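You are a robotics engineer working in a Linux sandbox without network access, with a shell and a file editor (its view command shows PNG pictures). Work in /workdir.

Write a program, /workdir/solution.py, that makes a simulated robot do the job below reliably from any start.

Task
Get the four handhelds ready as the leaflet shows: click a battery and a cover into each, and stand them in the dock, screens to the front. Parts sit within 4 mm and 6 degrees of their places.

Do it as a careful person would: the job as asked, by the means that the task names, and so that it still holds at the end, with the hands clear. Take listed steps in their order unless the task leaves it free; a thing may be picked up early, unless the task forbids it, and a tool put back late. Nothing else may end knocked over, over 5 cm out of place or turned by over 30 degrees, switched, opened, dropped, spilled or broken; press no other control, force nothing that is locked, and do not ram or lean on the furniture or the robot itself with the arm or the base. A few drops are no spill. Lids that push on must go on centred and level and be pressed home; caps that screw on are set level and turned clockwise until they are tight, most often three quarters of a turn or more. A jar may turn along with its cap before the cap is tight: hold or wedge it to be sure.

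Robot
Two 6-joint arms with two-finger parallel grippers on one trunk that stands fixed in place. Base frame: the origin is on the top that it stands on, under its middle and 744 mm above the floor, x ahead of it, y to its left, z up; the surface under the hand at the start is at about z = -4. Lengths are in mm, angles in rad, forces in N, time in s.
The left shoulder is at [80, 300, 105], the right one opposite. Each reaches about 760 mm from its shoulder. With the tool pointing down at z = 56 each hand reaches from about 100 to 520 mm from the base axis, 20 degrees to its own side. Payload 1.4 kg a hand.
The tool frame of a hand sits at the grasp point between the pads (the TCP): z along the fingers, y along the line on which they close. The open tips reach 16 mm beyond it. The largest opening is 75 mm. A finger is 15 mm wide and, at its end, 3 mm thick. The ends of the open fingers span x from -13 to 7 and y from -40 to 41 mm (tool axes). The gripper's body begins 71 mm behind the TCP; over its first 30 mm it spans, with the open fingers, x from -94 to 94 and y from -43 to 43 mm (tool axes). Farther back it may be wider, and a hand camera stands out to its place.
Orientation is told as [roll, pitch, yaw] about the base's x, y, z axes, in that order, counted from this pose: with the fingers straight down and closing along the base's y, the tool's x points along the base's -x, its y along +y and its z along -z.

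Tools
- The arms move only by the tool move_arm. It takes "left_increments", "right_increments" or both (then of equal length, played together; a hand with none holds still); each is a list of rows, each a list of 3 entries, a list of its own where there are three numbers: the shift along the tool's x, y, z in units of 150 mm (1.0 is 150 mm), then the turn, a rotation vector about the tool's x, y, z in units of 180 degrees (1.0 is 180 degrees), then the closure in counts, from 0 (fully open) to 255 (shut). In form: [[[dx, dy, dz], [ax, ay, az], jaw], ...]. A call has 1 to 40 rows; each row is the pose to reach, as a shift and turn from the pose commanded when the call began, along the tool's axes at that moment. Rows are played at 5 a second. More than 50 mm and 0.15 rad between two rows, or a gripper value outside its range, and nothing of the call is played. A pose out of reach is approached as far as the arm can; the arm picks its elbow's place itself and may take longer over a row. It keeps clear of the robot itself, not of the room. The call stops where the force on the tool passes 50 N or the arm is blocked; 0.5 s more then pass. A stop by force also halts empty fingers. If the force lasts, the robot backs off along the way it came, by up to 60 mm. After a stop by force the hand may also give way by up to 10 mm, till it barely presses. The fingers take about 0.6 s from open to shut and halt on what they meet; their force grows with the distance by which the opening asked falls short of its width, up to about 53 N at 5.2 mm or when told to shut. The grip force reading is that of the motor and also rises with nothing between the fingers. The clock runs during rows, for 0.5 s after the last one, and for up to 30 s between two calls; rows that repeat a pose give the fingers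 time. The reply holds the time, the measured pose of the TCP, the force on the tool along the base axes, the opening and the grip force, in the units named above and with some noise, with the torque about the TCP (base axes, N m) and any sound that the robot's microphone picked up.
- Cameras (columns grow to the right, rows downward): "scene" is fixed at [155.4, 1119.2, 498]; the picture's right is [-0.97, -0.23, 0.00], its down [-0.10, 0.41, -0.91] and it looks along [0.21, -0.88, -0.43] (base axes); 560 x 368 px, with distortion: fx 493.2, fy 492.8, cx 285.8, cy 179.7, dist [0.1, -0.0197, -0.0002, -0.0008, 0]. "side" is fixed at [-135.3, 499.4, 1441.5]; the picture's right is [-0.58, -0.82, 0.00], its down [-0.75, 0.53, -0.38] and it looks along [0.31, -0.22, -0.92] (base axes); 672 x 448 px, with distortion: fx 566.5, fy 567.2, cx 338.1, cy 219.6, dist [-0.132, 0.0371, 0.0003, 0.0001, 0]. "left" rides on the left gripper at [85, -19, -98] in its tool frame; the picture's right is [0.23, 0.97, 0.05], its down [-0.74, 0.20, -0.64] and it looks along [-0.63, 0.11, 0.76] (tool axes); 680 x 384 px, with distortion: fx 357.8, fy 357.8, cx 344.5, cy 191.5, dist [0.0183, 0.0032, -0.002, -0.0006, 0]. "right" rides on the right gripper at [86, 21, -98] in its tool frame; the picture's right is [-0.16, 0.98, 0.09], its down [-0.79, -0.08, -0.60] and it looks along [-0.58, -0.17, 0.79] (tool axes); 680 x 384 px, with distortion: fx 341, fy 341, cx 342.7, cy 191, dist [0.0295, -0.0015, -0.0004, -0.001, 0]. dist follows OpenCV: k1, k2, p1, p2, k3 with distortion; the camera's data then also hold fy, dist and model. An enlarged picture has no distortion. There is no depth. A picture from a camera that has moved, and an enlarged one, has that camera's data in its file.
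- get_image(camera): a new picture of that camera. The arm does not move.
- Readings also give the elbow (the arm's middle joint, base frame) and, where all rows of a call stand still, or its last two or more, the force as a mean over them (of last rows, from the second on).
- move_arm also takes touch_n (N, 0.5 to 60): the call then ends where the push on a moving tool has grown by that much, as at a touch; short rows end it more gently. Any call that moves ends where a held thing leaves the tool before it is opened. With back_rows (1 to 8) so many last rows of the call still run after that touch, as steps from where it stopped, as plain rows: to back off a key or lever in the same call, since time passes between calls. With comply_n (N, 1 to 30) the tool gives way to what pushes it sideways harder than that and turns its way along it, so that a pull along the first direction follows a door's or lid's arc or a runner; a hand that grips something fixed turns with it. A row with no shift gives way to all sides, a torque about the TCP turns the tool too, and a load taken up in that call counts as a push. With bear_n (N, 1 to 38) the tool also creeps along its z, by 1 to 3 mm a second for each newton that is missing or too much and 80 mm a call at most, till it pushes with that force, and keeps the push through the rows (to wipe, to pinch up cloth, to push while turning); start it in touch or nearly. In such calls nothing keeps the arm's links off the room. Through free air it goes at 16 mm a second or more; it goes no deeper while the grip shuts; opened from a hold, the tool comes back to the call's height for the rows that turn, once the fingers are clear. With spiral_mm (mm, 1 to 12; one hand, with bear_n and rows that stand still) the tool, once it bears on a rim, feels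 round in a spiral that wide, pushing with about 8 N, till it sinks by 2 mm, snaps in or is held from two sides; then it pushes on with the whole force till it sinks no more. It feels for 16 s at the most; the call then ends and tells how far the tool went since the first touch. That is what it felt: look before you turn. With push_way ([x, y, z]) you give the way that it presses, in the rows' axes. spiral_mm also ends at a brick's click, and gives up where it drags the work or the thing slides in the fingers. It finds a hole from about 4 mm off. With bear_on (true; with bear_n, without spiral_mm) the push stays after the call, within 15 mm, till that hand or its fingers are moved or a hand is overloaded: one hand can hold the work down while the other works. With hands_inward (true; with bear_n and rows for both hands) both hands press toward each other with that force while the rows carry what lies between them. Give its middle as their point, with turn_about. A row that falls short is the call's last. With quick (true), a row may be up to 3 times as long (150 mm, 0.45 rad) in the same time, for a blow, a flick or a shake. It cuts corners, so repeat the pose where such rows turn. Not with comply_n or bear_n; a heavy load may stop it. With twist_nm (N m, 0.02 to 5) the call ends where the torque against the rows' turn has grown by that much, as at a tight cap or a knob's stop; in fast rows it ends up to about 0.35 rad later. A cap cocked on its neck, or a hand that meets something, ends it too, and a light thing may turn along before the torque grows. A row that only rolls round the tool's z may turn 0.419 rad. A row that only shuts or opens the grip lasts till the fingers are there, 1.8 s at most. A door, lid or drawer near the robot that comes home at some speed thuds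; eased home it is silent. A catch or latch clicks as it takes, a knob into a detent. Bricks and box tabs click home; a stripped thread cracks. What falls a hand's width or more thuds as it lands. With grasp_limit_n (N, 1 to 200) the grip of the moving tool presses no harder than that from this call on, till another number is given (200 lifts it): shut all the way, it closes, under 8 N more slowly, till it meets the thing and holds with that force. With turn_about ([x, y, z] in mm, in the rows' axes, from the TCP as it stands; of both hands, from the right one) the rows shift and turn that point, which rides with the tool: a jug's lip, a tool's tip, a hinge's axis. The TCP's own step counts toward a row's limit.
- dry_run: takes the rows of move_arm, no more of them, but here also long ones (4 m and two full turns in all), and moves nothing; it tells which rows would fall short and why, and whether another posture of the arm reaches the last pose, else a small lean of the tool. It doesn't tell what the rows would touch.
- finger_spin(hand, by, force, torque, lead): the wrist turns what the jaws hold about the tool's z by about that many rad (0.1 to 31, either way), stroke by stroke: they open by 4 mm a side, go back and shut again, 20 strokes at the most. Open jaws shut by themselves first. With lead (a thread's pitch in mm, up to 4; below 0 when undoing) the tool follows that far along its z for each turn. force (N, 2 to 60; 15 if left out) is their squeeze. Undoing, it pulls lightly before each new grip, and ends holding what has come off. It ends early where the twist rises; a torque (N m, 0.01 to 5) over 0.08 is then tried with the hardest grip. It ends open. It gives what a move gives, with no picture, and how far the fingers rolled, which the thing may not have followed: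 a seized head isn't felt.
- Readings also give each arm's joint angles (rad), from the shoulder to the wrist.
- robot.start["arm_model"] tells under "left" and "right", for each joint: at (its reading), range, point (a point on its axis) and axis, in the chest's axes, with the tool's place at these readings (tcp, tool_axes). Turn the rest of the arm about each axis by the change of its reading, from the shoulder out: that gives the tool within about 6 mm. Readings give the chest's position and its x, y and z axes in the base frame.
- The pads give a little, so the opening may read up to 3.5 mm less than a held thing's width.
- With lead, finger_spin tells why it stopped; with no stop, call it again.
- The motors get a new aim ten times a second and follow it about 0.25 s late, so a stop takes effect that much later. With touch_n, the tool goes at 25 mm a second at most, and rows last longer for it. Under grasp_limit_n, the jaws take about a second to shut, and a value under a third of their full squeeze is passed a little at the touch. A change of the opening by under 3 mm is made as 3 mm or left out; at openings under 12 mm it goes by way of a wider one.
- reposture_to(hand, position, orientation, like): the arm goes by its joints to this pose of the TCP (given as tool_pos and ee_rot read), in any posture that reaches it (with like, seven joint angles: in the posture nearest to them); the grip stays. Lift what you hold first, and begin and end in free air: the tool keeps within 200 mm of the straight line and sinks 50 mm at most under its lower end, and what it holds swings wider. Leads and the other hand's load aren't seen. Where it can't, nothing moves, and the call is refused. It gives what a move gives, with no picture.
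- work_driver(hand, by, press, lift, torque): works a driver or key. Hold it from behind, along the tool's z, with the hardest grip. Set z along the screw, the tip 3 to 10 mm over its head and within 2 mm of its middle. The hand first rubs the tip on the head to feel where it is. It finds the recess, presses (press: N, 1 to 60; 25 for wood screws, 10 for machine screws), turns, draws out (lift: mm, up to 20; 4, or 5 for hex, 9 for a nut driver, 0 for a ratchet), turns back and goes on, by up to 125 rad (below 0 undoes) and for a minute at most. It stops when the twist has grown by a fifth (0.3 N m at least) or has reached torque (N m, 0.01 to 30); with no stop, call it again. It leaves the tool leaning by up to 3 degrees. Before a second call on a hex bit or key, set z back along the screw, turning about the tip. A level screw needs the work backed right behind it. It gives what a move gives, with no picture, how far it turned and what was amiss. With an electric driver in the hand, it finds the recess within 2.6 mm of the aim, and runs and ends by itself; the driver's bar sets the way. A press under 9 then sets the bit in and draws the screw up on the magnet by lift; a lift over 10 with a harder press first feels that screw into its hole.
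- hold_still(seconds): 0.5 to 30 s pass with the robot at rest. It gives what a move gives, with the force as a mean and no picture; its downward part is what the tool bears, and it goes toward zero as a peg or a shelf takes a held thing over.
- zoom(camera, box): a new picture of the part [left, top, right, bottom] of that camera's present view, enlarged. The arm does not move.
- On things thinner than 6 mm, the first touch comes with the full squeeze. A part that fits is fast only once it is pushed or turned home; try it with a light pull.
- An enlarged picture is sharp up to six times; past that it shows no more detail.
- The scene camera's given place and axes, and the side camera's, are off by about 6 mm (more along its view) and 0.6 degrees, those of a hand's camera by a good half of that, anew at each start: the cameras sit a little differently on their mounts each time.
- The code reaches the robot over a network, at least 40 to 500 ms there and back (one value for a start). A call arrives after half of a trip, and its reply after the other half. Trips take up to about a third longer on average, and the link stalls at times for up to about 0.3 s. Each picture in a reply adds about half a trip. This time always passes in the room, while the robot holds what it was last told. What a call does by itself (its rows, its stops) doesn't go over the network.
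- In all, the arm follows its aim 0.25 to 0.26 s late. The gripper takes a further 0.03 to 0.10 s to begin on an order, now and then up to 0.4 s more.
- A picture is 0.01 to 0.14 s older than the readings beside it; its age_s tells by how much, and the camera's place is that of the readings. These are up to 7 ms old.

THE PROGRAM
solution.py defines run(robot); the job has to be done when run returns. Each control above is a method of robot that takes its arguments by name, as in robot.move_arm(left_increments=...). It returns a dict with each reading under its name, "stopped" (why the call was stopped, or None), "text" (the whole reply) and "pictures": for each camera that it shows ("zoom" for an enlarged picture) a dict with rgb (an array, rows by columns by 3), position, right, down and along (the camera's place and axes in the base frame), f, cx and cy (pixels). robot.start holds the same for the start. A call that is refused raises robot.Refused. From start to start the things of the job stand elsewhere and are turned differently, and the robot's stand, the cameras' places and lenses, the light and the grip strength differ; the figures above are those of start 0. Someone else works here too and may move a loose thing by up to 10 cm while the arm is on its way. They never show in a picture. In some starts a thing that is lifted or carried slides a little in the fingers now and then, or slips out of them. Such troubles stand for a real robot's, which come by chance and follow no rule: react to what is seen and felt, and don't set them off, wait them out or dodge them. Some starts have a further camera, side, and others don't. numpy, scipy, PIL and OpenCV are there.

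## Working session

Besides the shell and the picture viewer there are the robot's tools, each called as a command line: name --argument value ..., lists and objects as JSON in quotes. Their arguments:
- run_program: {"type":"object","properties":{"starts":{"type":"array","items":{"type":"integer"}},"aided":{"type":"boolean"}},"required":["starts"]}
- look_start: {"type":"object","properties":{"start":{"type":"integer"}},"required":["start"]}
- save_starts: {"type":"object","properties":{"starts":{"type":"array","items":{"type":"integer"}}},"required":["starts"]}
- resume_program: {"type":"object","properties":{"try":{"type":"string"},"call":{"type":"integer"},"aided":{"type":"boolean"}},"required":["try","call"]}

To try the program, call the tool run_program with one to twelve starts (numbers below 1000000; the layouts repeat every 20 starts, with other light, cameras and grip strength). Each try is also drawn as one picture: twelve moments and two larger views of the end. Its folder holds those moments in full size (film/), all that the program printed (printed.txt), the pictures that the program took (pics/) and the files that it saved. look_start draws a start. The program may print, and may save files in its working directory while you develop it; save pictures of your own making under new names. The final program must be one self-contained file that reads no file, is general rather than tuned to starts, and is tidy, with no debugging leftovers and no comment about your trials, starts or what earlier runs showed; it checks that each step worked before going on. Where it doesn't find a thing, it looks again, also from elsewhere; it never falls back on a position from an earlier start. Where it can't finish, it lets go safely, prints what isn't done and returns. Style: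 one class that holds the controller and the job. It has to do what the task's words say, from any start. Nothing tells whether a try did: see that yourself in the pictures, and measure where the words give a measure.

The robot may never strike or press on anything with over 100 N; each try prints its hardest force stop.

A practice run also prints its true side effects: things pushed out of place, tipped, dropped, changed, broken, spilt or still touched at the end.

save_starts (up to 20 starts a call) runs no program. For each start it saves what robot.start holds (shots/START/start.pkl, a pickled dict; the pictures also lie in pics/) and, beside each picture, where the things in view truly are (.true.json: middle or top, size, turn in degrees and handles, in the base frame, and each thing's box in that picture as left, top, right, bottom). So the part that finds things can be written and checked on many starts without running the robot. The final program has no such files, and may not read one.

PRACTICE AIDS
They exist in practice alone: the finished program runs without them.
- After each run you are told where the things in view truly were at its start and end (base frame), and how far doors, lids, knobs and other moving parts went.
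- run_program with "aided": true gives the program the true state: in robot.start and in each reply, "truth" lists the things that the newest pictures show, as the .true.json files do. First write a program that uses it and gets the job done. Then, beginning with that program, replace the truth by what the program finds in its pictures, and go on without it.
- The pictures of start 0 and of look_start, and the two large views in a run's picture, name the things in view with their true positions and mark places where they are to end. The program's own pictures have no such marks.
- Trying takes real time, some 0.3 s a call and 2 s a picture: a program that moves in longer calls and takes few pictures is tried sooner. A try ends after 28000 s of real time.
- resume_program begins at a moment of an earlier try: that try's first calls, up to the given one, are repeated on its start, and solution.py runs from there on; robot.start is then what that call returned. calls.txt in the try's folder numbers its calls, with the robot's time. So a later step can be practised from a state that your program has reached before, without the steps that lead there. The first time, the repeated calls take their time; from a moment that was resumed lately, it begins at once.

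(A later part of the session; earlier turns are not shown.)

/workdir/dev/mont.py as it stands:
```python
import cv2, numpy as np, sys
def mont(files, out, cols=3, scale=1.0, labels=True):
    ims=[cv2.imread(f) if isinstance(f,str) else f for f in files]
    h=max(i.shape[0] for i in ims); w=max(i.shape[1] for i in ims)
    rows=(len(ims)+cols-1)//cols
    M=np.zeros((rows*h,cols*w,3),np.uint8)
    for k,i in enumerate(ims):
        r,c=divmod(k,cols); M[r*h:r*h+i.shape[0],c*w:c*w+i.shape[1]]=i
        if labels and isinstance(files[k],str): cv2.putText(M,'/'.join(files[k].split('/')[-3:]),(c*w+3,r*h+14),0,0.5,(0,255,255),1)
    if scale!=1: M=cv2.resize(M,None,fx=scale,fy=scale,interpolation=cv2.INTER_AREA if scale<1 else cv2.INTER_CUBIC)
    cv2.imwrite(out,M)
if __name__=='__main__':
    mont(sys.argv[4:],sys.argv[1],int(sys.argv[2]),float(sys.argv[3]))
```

View /workdir/dev/m1.png

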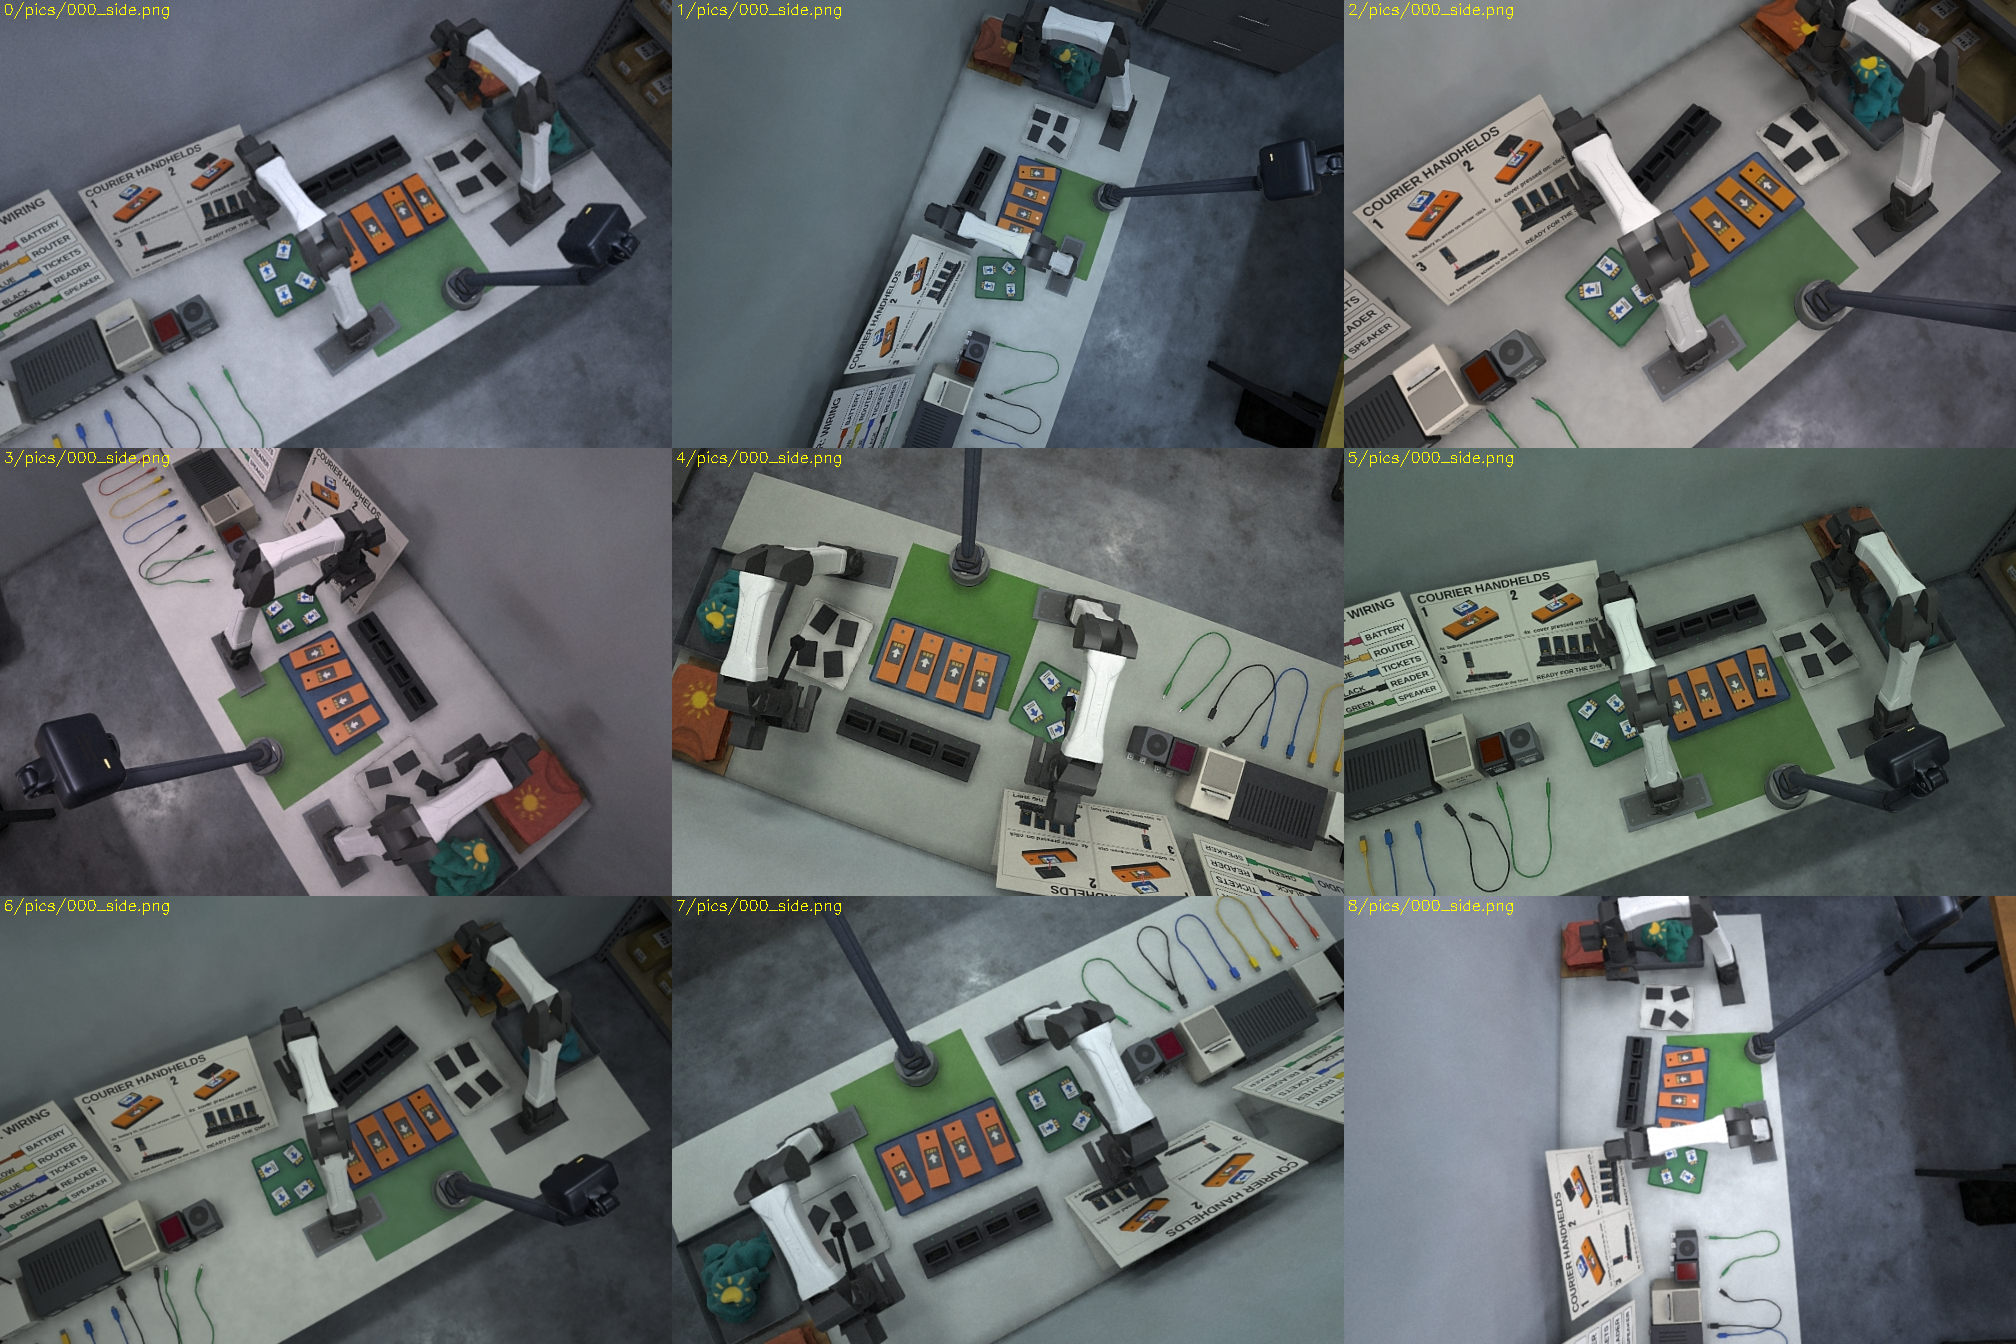

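View /workdir/dev/m2.png

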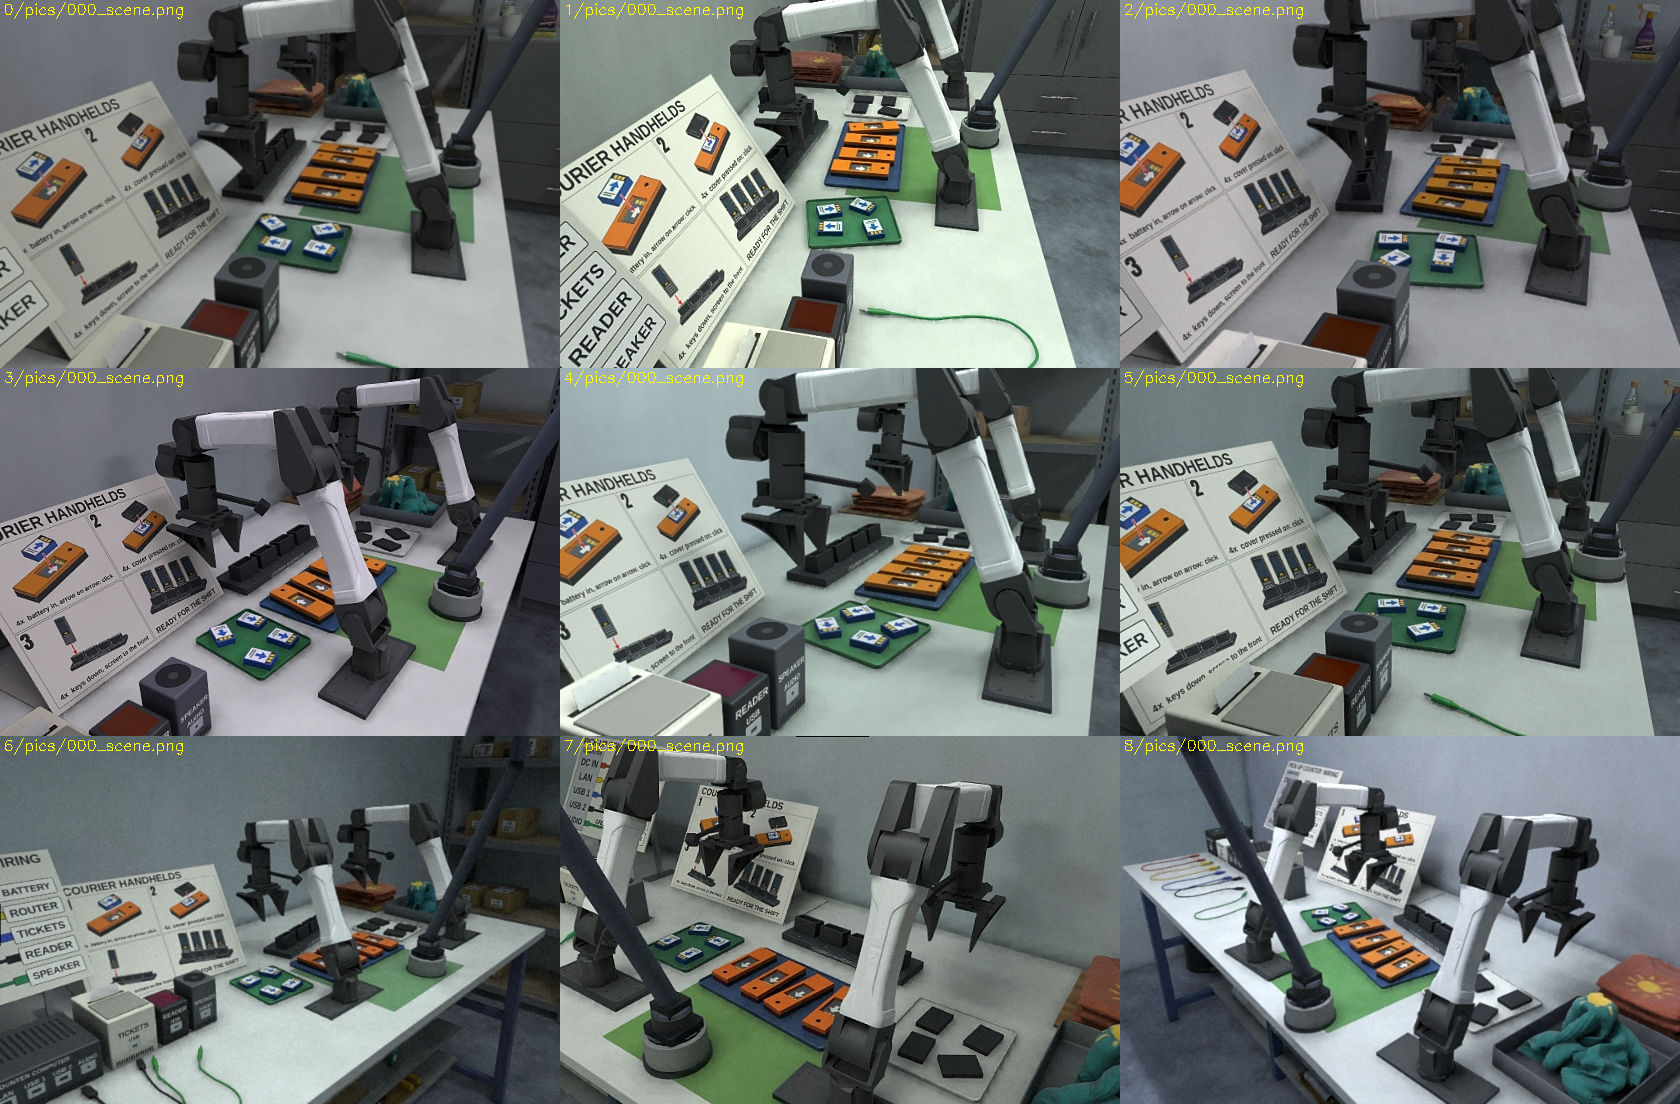

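```bash
cd /workdir; cat > solution.py <<'E'
import numpy as np, cv2
def run(robot):
    def z(cam, box, name):
        r = robot.zoom(camera=cam, box=box)
        p = r['pictures']['zoom']
        print(name, p['rgb'].shape, {k: v for k, v in p.items() if k != 'rgb'})
        print(r['text'])
        cv2.imwrite(name + '.png', p['rgb'][..., ::-1])
    z('scene', [0, 100, 240, 350], 'leaf')
    z('scene', [0, 130, 130, 260], 'leaf1')
    z('scene', [90, 110, 200, 200], 'leaf2')
    z('scene', [10, 230, 150, 340], 'leaf3')
    z('scene', [120, 180, 240, 280], 'leaf4')
    z('scene', [210, 150, 340, 240], 'dock')
    z('scene', [260, 190, 360, 260], 'hh')
    z('scene', [190, 230, 310, 320], 'bat')
    z('side', [270, 160, 440, 310], 'top')
    z('side', [350, 280, 450, 370], 'cov')
    r = robot.move_arm(left_increments=[[[0,0,-0.1],[0,0,0],0]])
    print(r['text'], r.keys(), r['pictures'].keys())
    r = robot.get_image(camera='left')
    print(r['text'], r.keys(), r['pictures'].keys())
    r = robot.dry_run(left_increments=[[[0,0,-0.1],[0,0,0],0]])
    print(r['text'], r.keys(), r['pictures'].keys())
    print([a for a in dir(robot) if not a.startswith('_')])
E
```

```text
(no output)
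```

run_program --starts '[3]' --aided true

```text
start 3: the program ran to its end; ended at 5 s after 13 calls; force stops 0; side effects: none; picture: runs/002_start3/film.png
truly, at the start (base frame, mm): charging dock middle [457.0, 53.0, 22.0], turned -89.0 degrees; handheld middle [273.0, 197.0, 6.0], turned -99.0 degrees; handheld middle [271.0, 121.0, 6.0], turned 80.0 degrees; handheld middle [273.0, 28.0, 6.0], turned 85.0 degrees; handheld middle [266.0, -49.0, 6.0], turned 91.0 degrees; battery middle [233.0, 393.0, 2.0], turned 104.0 degrees; battery cover middle [251.0, -210.0, 1.0], turned 74.0 degrees; battery middle [234.0, 321.0, 2.0], turned 96.0 degrees; battery cover middle [257.0, -299.0, 1.0], turned 53.0 degrees; battery middle [339.0, 380.0, 2.0], turned 61.0 degrees; battery cover middle [340.0, -215.0, 1.0], turned 90.0 degrees; battery middle [321.0, 310.0, 2.0], turned 96.0 degrees; battery cover middle [365.0, -294.0, 1.0], turned -150.0 degrees; cover tray middle [299.0, -254.0, -4.0], turned -85.0 degrees; battery tray middle [282.0, 353.0, -4.0], turned -95.0 degrees; leaflet middle [529.0, 472.0, 127.0], turned -85.0 degrees
truly, at the end (base frame, mm): charging dock middle [457.0, 53.0, 22.0], turned -89.0 degrees; handheld middle [273.0, 197.0, 6.0], turned -99.0 degrees; handheld middle [271.0, 121.0, 6.0], turned 80.0 degrees; handheld middle [273.0, 28.0, 6.0], turned 85.0 degrees; handheld middle [266.0, -49.0, 6.0], turned 91.0 degrees; battery middle [233.0, 393.0, 2.0], turned 104.0 degrees; battery cover middle [251.0, -210.0, 1.0], turned 74.0 degrees; battery middle [234.0, 321.0, 2.0], turned 96.0 degrees; battery cover middle [257.0, -299.0, 1.0], turned 53.0 degrees; battery middle [339.0, 380.0,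 2.0], turned 61.0 degrees; battery cover middle [340.0, -215.0, 1.0], turned 90.0 degrees; battery middle [321.0, 310.0, 2.0], turned 96.0 degrees; battery cover middle [365.0, -294.0, 1.0], turned -150.0 degrees; cover tray middle [299.0, -254.0, -4.0], turned -85.0 degrees; battery tray middle [282.0, 353.0, -4.0], turned -95.0 degrees; leaflet middle [529.0, 472.0, 127.0], turned -85.0 degrees
9.9,  922.6,  539.8]), 'right': array([-0.8146, -0.58  ,  0.    ]), 'down': array([-0.2511,  0.3527, -0.9014]), 'along': array([ 0.5228, -0.7343, -0.433 ]), 'f': 1899.1, 'cx': 428.1, 'cy': -182.3, 'age_s': 0.087}
4.15 times; it has an f, cx and cy of its own
top (448, 672, 3) {'position': array([ 135.5, -160.6, 1107.3]), 'right': array([ 0.8693, -0.4943,  0.    ]), 'down': array([-0.4729, -0.8315, -0.2914]), 'along': array([ 0.1441,  0.2534, -0.9566]), 'f': 1122.9, 'cx': 269.6, 'cy': 174.5, 'age_s': 0.065}
2.95 times; it has an f, cx and cy of its own
cov (448, 672, 3) {'position': array([ 135.5, -160.6, 1107.3]), 'right': array([ 0.8693, -0.4943,  0.    ]), 'down': array([-0.4729, -0.8315, -0.2914]), 'along': array([ 0.1441,  0.2534, -0.9566]), 'f': 1816.1, 'cx': 8.8, 'cy': -294.0, 'age_s': 0.067}
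4.77 times; it has an f, cx and cy of its own
clock: 4.4
left_tool_pos: [398.6, 297.2, 148.2]
left_ee_rot: [-0.007, -0.007, 0.002]
left_force: [-5.6, -0.4, -1.8]
left_wrist_torque: [0.01, -0.03, 0.0]
left_opening: 75.0
left_gripper_force: 0.1
left_joint angles: [0.005, 0.443, 0.0, 1.189, 1.504, 1.566, 0.007]
left_elbow: [192.8, 299.0, 344.0]
right_tool_pos: [398.2, -296.8, 131.3]
right_ee_rot: [0.007, -0.003, -0.003]
right_force: [0.4, 0.4, 0.1]
right_wrist_torque: [0.0, 0.0, 0.0]
right_opening: 75.0
right_gripper_force: 0.1
right_joint angles: [0.003, 0.433, 0.0, 1.271, 1.435, 1.564, 0.009]
right_elbow: [191.1, -298.8, 344.9]
left joints allow a turn about the tool's z of: [2.094, -2.094]
chest position: [-0.1, -0.1, 105.0]
chest axes: [[1.0, 0.0, 0.0], [0.0, 1.0, 0.0], [0.0, 0.0, 1.0]] dict_keys(['stopped', 'text', 'clock', 'left_tool_pos', 'left_ee_rot', 'left_force', 'left_wrist_torque', 'left_opening', 'left_gripper_force', 'left_joint angles', 'left_elbow', 'right_tool_pos', 'right_ee_rot', 'right_force', 'right_wrist_torque', 'right_opening', 'right_gripper_force', 'right_joint angles', 'right_elbow', "left joints allow a turn about the tool's z of", 'chest position', 'chest axes', 'truth', 'pictures']) dict_keys([])
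taken dict_keys(['stopped', 'text', 'taken', 'truth', 'pictures']) dict_keys(['left'])
left hand would fall short: row 1 (row 1: joint 4 at its end (1 is at the shoulder); short by 9.0 mm and 0.0 rad; no clear posture reaches the last pose from here; it does with the tool turned by [0.192, -0.192, 0.0] rad about the base axes) dict_keys(['stopped', 'text', 'left hand would fall short', 'truth', 'pictures']) dict_keys([])
['Refused', 'start']
```

```bash
cd /workdir; ls -R runs/002_start3; head -c 2000 runs/002_start3/printed.txt; cat runs/002_start3/calls.txt; cd runs/002_start3; python3 ../../dev/mont.py ../../dev/m1.png 3 1 $(for n in leaf leaf1 leaf2 leaf3 leaf4 dock hh bat top cov; do find . -name $n.png; done)
```

```text
runs/002_start3:
bat.png
calls.txt
cov.png
dock.png
film
film.png
hh.png
leaf.png
leaf1.png
leaf2.png
leaf3.png
leaf4.png
pics
printed.txt
solution.py
top.png

runs/002_start3/film:
00_0s.png
01_0s.png
02_0s.png
03_0s.png
04_0s.png
05_0s.png
06_5s.png
07_5s.png
08_5s.png
09_5s.png
10_5s.png
11_5s.png

runs/002_start3/pics:
000_left.json
000_left.png
000_right.json
000_right.png
000_scene.json
000_scene.png
000_side.json
000_side.png
001_zoom.json
001_zoom.png
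002_zoom.json
002_zoom.png
003_zoom.json
003_zoom.png
004_zoom.json
004_zoom.png
005_zoom.json
005_zoom.png
006_zoom.json
006_zoom.png
007_zoom.json
007_zoom.png
008_zoom.json
008_zoom.png
009_zoom.json
009_zoom.png
010_zoom.json
010_zoom.png
012_left.json
012_left.png
leaf (369, 560, 3) {'position': array([-199.9,  922.6,  539.8]), 'right': array([-0.8146, -0.58  ,  0.    ]), 'down': array([-0.2511,  0.3527, -0.9014]), 'along': array([ 0.5228, -0.7343, -0.433 ]), 'f': 684.2, 'cx': 414.8, 'cy': 127.1, 'age_s': 0.091}
1.49 times; it has an f, cx and cy of its own
leaf1 (369, 560, 3) {'position': array([-199.9,  922.6,  539.8]), 'right': array([-0.8146, -0.58  ,  0.    ]), 'down': array([-0.2511,  0.3527, -0.9014]), 'along': array([ 0.5228, -0.7343, -0.433 ]), 'f': 1319.9, 'cx': 800.4, 'cy': 158.2, 'age_s': 0.12}
2.88 times; it has an f, cx and cy of its own
leaf2 (369, 560, 3) {'position': array([-199.9,  922.6,  539.8]), 'right': array([-0.8146, -0.58  ,  0.    ]), 'down': array([-0.2511,  0.3527, -0.9014]), 'along': array([ 0.5228, -0.7343, -0.433 ]), 'f': 1894.1, 'cx': 855.1, 'cy': 310.3, 'age_s': 0.118}
4.14 times; it has an f, cx and cy of its own
leaf3 (369, 560, 3) {'position': array([-199.9,  922.6,  539.8]), 'right': array([-0.8146, -0.58  ,  0.    ]), 'down': array([-0.2511,  0.3527, -0.9014]), 'along': array([ 0.5228, -0.7343, -0.433 ]), 'f': 1559.1, 'cx': 945.5, 'cy': -146.0, 'age_s': 0.06}
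3.41 times; it has an f, cx and cy of its own
leaf4 (369, 560, 3) {'position': array([-199.9,  922.6,  539.8]), 'right': array([-0.8146, -0.58  ,  0.    ]), 'down': array([-0.2511,  0.3527, -0.9014]), 'along': array([ 0.5228, -0.7343, -0.433 ]), 'f': 1702.8, 'cx': 669.7, 'cy': 21.1, 'age_s': 0.078}
3.72 times; it has an f, cx and cy of its own
dock (369, 560, 3) {'position': array([-199.9,  922.6,  539.8]), 'right': array([-0.8146, -0.58  ,  0.    ]), 'down': array([-0.2511,  0.3527, -0.9014]), 'along': array([ 0.5228, -0.7343, -0.433 ]), 'f': 1884.1, 'cx': 324.7, 'cy': 146.3, 'age_s': 0.087}
4.12 times; it has an f, cx and cy of its own
hh (369, 560, 3) {'position': array([-199.9,  922.6,  539.8]), 'right': array([-0.8146, -0.58  ,  0.    ]), 'down': array([-0.2511,  0.3527, -0.9014]), 'along': array([ 0.5228, -0.7343, -0.433 ]), 'f1 0.1 s zoom
2 0.5 s zoom
3 0.8 s zoom
4 1.2 s zoom
5 1.5 s zoom
6 1.9 s zoom
7 2.2 s zoom
8 2.6 s zoom
9 2.9 s zoom
10 3.3 s zoom
11 4.4 s move_arm
12 4.6 s get_image
13 5.0 s dry_run
```

View /workdir/dev/m1.png

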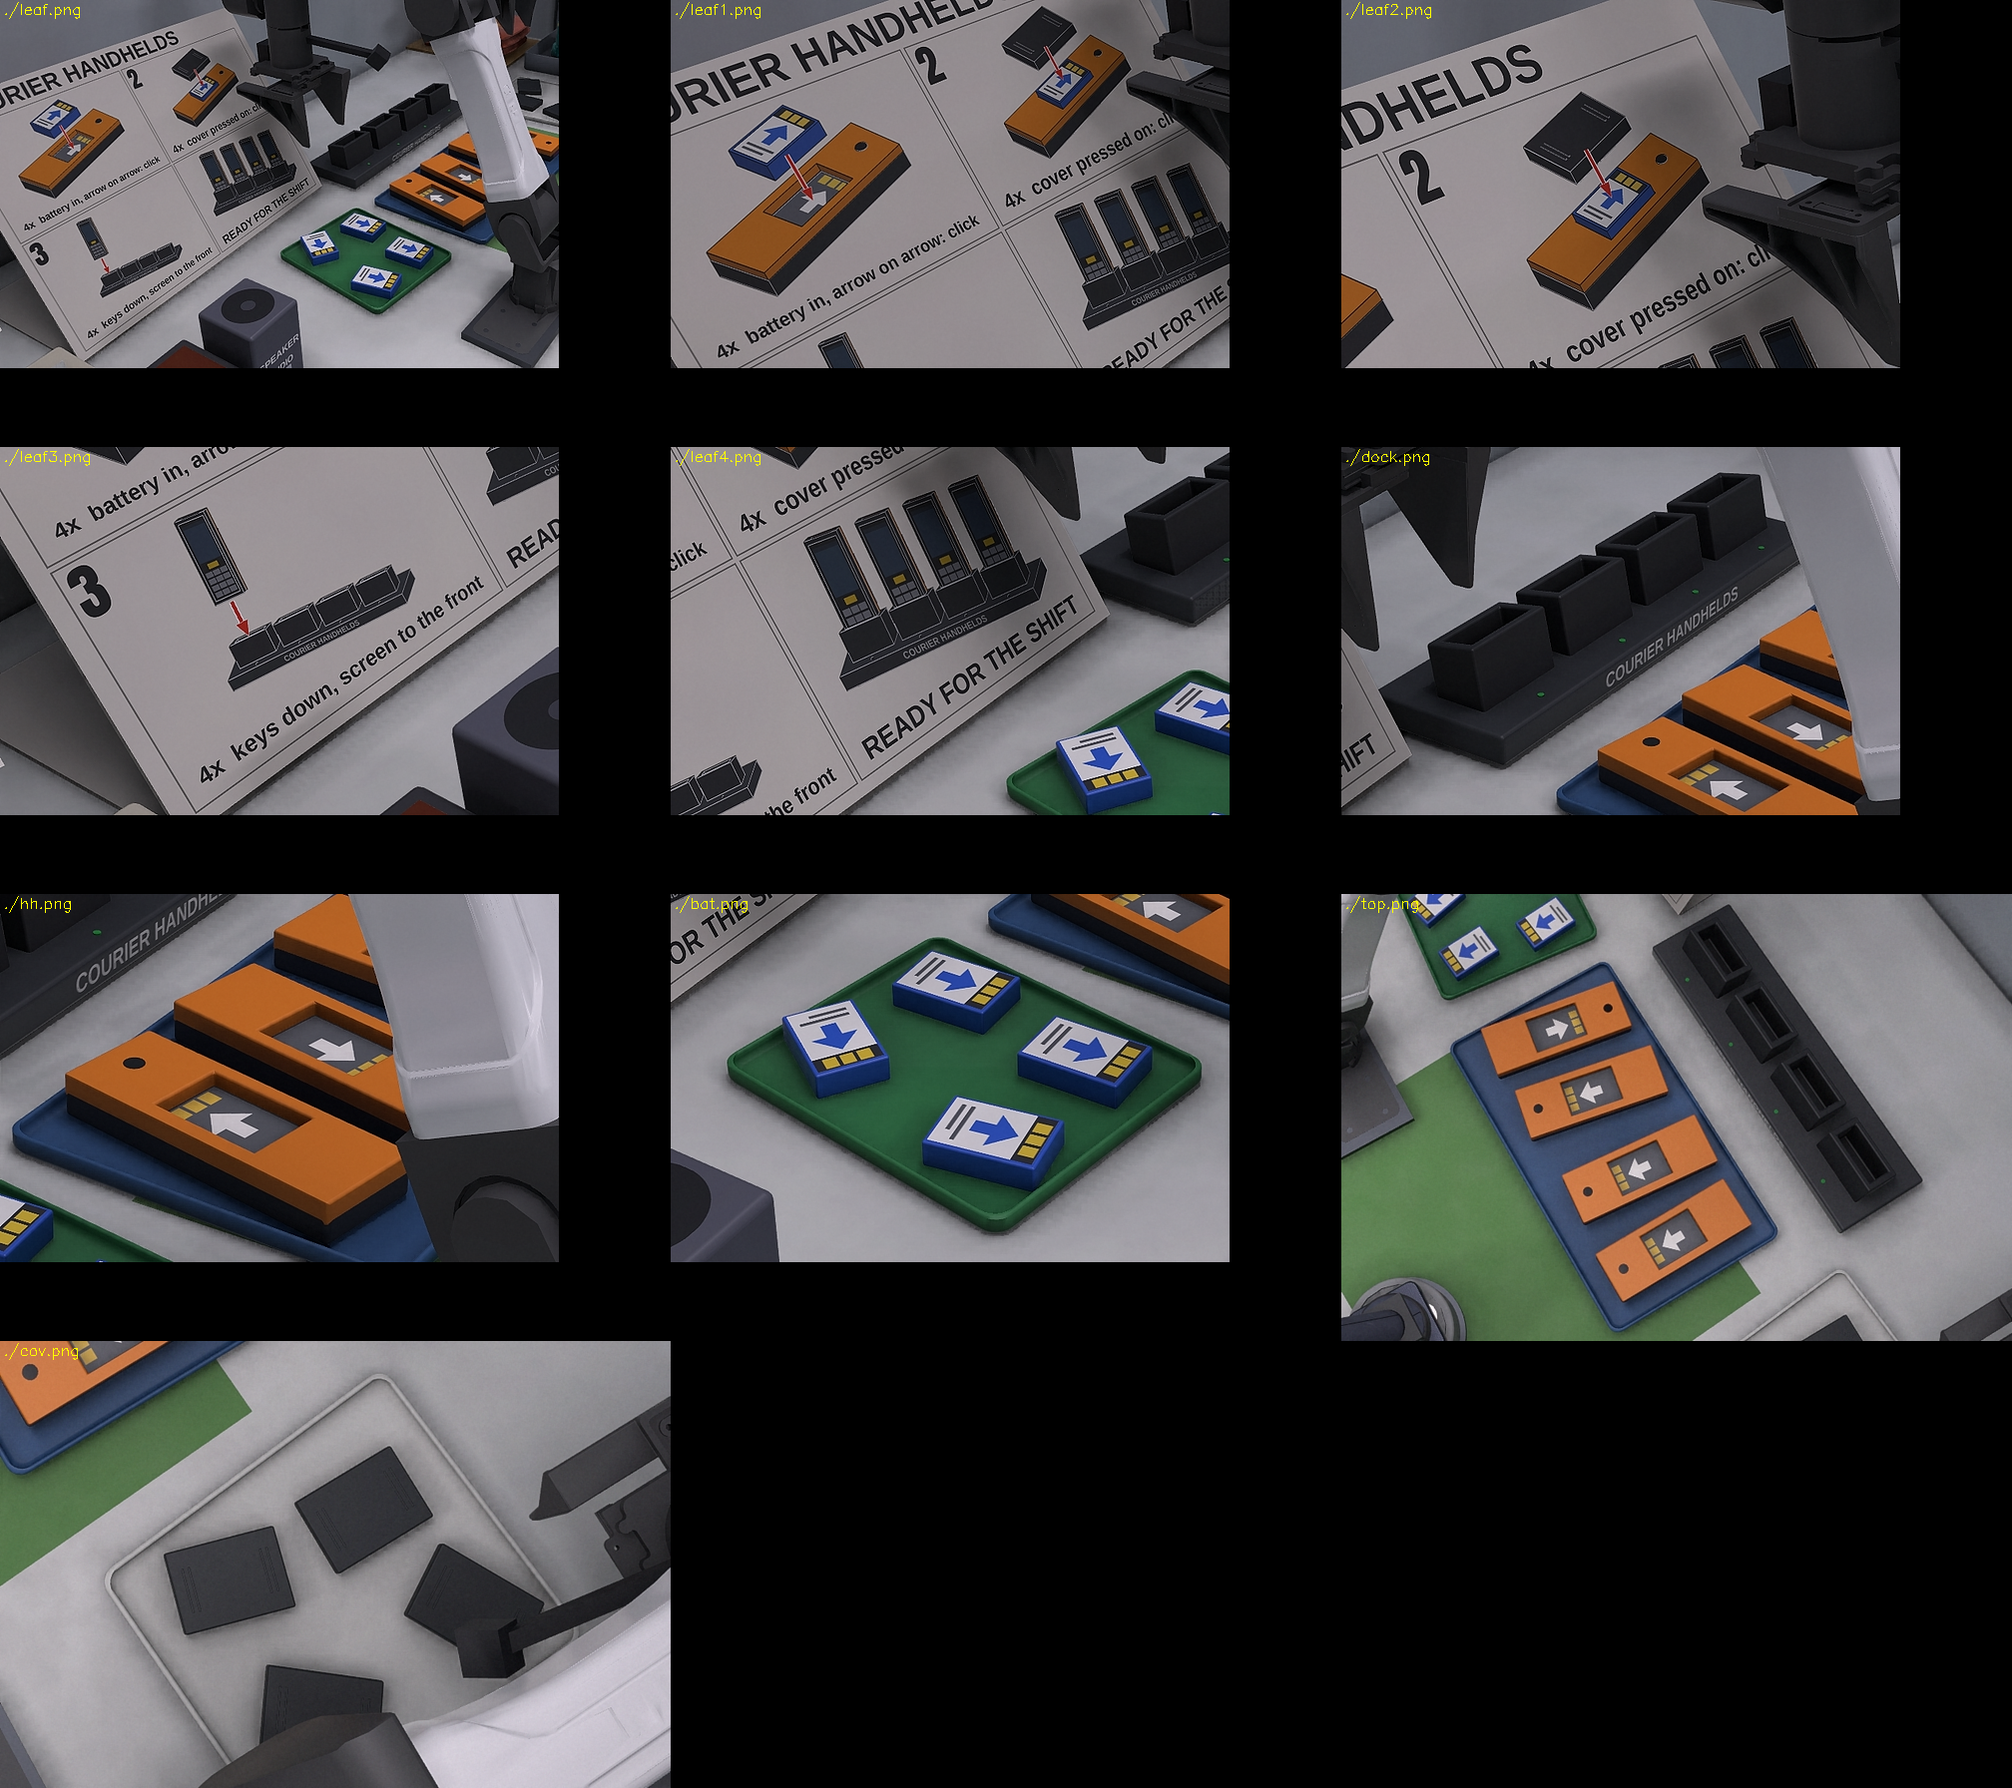

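look_start --start 12

```text
clock: 0.0
left_tool_pos: [399.6, 297.4, 120.8]
left_ee_rot: [-0.005, -0.007, 0.005]
left_force: [-0.6, -1.1, -0.7]
left_wrist_torque: [0.0, 0.04, -0.02]
left_opening: 75.0
left_gripper_force: 0.0
left_joint angles: [0.003, 0.429, 0.0, 1.316, 1.388, 1.566, 0.01]
left_elbow: [189.9, 299.1, 344.6]
right_tool_pos: [399.0, -297.2, 131.0]
right_ee_rot: [0.005, -0.005, -0.003]
right_force: [0.7, 0.4, 0.4]
right_wrist_torque: [0.0, -0.02, 0.01]
right_opening: 75.0
right_gripper_force: 0.1
right_joint angles: [0.005, 0.433, 0.0, 1.271, 1.431, 1.566, 0.009]
right_elbow: [191.0, -299.0, 345.0]
chest position: [-0.1, -0.1, 105.0]
chest axes: [[1.0, 0.0, 0.0], [0.0, 1.0, 0.0], [0.0, 0.0, 1.0]]
pictures: runs/003_start12/pics/000_scene.png, runs/003_start12/pics/000_right.png, runs/003_start12/pics/000_left.png, runs/003_start12/pics/000_side.png
```

```bash
cd /workdir; python3 dev/mont.py dev/m1.png 4 0.75 shots/{9,10,11,12,13,14,15,16,17,18,19}/pics/000_side.png
python3 - <<'E'
import pickle, numpy as np
from scipy.spatial.transform import Rotation as R
np.set_printoptions(precision=2,suppress=True,linewidth=200)
for s in range(20):
    S=pickle.load(open(f'shots/{s}/start.pkl','rb'))
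    o=[]
    for h in ['left','right']:
        Rm=R.from_euler('xyz',S[h+'_ee_rot']).as_matrix()@np.diag([-1,1,-1]); p=np.array(S[h+'_tool_pos']); c=S['pictures'][h]
        o+=[p.round(),(Rm.T@(c['position']-p)).round(),Rm.T@c['along'],c['f'],c['rgb'].shape[:2]]
    print(s,*o,S['pictures']['scene']['position'].round(),S['pictures']['scene']['f'])
E
```

```text
0 [398. 297. 133.] [ 85. -19. -97.] [-0.63  0.11  0.77] 357.8 (384, 680) [ 399. -297.  131.] [ 85.  19. -98.] [-0.58 -0.17  0.79] 341.0 (384, 680) [ 155. 1119.  498.] 493.2
1 [399. 297. 116.] [ 80. -17. -98.] [-0.67  0.2   0.72] 333.0 (384, 680) [ 399. -297.  131.] [ 78.  19. -99.] [-0.69 -0.09  0.72] 309.3 (384, 680) [ 143. 1170.  580.] 453.4
2 [398. 297. 136.] [ 81. -22. -99.] [-0.58  0.1   0.81] 336.3 (384, 680) [ 398. -298.  131.] [ 83.  17. -96.] [-0.7  -0.13  0.7 ] 348.0 (384, 680) [  49. 1073.  426.] 498.1
3 [398. 297. 133.] [ 84. -12. -96.] [-0.66  0.12  0.74] 354.7 (384, 680) [ 398. -297.  131.] [ 84.  18. -97.] [-0.65 -0.12  0.75] 338.1 (384, 680) [-200.  923.  540.] 457.8
4 [398. 297. 133.] [ 80. -11. -97.] [-0.64  0.08  0.77] 371.8 (384, 680) [ 397. -298.  132.] [ 75.  15. -95.] [-0.63 -0.15  0.76] 372.9 (384, 680) [  61. 1034.  394.] 513.2
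5 [398. 297. 132.] [ 80. -19. -97.] [-0.64  0.19  0.75] 343.3 (384, 680) [ 397. -297.  131.] [ 80.  20. -94.] [-0.66 -0.15  0.74] 359.9 (384, 680) [  32. 1136.  432.] 508.1
6 [390. 219. 132.] [ 81. -14. -97.] [-0.65  0.13  0.75] 332.5 (384, 680) [ 399. -297.  131.] [ 73.  19. -94.] [-0.64 -0.09  0.77] 367.2 (384, 680) [-593. 1204.  568.] 488.3
7 [399. 298. 123.] [ 79. -16. -99.] [-0.65  0.19  0.73] 333.1 (384, 680) [ 398. -298.  131.] [ 81.  10. -94.] [-0.71 -0.1   0.7 ] 358.6 (384, 680) [-419. -587.  560.] 508.1
8 [399. 297. 121.] [ 79. -16. -99.] [-0.62  0.18  0.76] 320.2 (384, 680) [ 398. -298.  131.] [ 73.  20. -95.] [-0.66 -0.07  0.75] 368.3 (384, 680) [-501. -770.  621.] 503.1
9 [396. 297. 132.] [ 86. -20. -98.] [-0.68  0.2   0.71] 394.5 (384, 680) [ 398. -297.  131.] [ 81.  18. -99.] [-0.7  -0.09  0.71] 305.3 (384, 680) [-418.  771.  572.] 503.1
10 [399. 297. 132.] [ 80. -16. -94.] [-0.64  0.2   0.74] 330.9 (384, 680) [ 399. -298.  131.] [ 81.  16. -97.] [-0.58 -0.17  0.8 ] 333.7 (384, 680) [-690.  997.  513.] 498.1
11 [399. 297. 128.] [ 79. -20. -98.] [-0.62  0.09  0.78] 342.8 (384, 680) [ 400. -298.  130.] [ 85.   9. -96.] [-0.66 -0.19  0.73] 384.2 (384, 680) [  26. 1036.  327.] 503.1
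12 [400. 297. 121.] [ 76. -22. -96.] [-0.66  0.19  0.73] 304.0 (384, 680) [ 399. -297.  131.] [ 79.  20. -98.] [-0.63 -0.12  0.76] 303.7 (384, 680) [-375. -582.  363.] 483.4
13 [399. 297. 128.] [ 76. -15. -95.] [-0.6   0.12  0.79] 336.6 (384, 680) [ 399. -297.  131.] [ 77.  16. -95.] [-0.59 -0.11  0.8 ] 363.9 (384, 680) [-665. 1609.  900.] 498.1
14 [397. 297. 133.] [ 87. -13. -98.] [-0.64  0.17  0.75] 342.8 (384, 680) [ 399. -297.  131.] [ 86.  13. -98.] [-0.68 -0.14  0.72] 337.2 (384, 680) [ 132. 1051.  448.] 503.1
15 [398. 297. 134.] [ 83. -20. -95.] [-0.67  0.08  0.74] 304.5 (384, 680) [ 398. -297.  131.] [ 83.  18. -96.] [-0.58 -0.17  0.8 ] 348.2 (384, 680) [ -246. -1416.   704.] 488.3
16 [398. 297. 132.] [ 81. -19. -95.] [-0.67  0.13  0.73] 334.0 (384, 680) [ 400. -298.  131.] [ 76.  18. -94.] [-0.69 -0.1   0.72] 321.3 (384, 680) [  46. 1095.  547.] 498.1
17 [397. 300. 132.] [ 83. -16. -99.] [-0.71  0.09  0.7 ] 314.6 (384, 680) [ 398. -297.  131.] [ 77.  20. -98.] [-0.63 -0.12  0.77] 336.3 (384, 680) [-348.  866.  414.] 482.8
18 [400. 297. 115.] [ 79. -19. -97.] [-0.59  0.09  0.8 ] 325.4 (384, 680) [ 398. -297.  131.] [ 77.  19. -96.] [-0.64 -0.1   0.76] 304.8 (384, 680) [-492. 1298.  571.] 488.3
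19 [398. 297. 136.] [ 86. -12. -98.] [-0.65  0.1   0.75] 337.6 (384, 680) [ 397. -298.  131.] [ 85.  18. -97.] [-0.66 -0.1   0.74] 368.5 (384, 680) [-383. -598.  433.] 493.2
```

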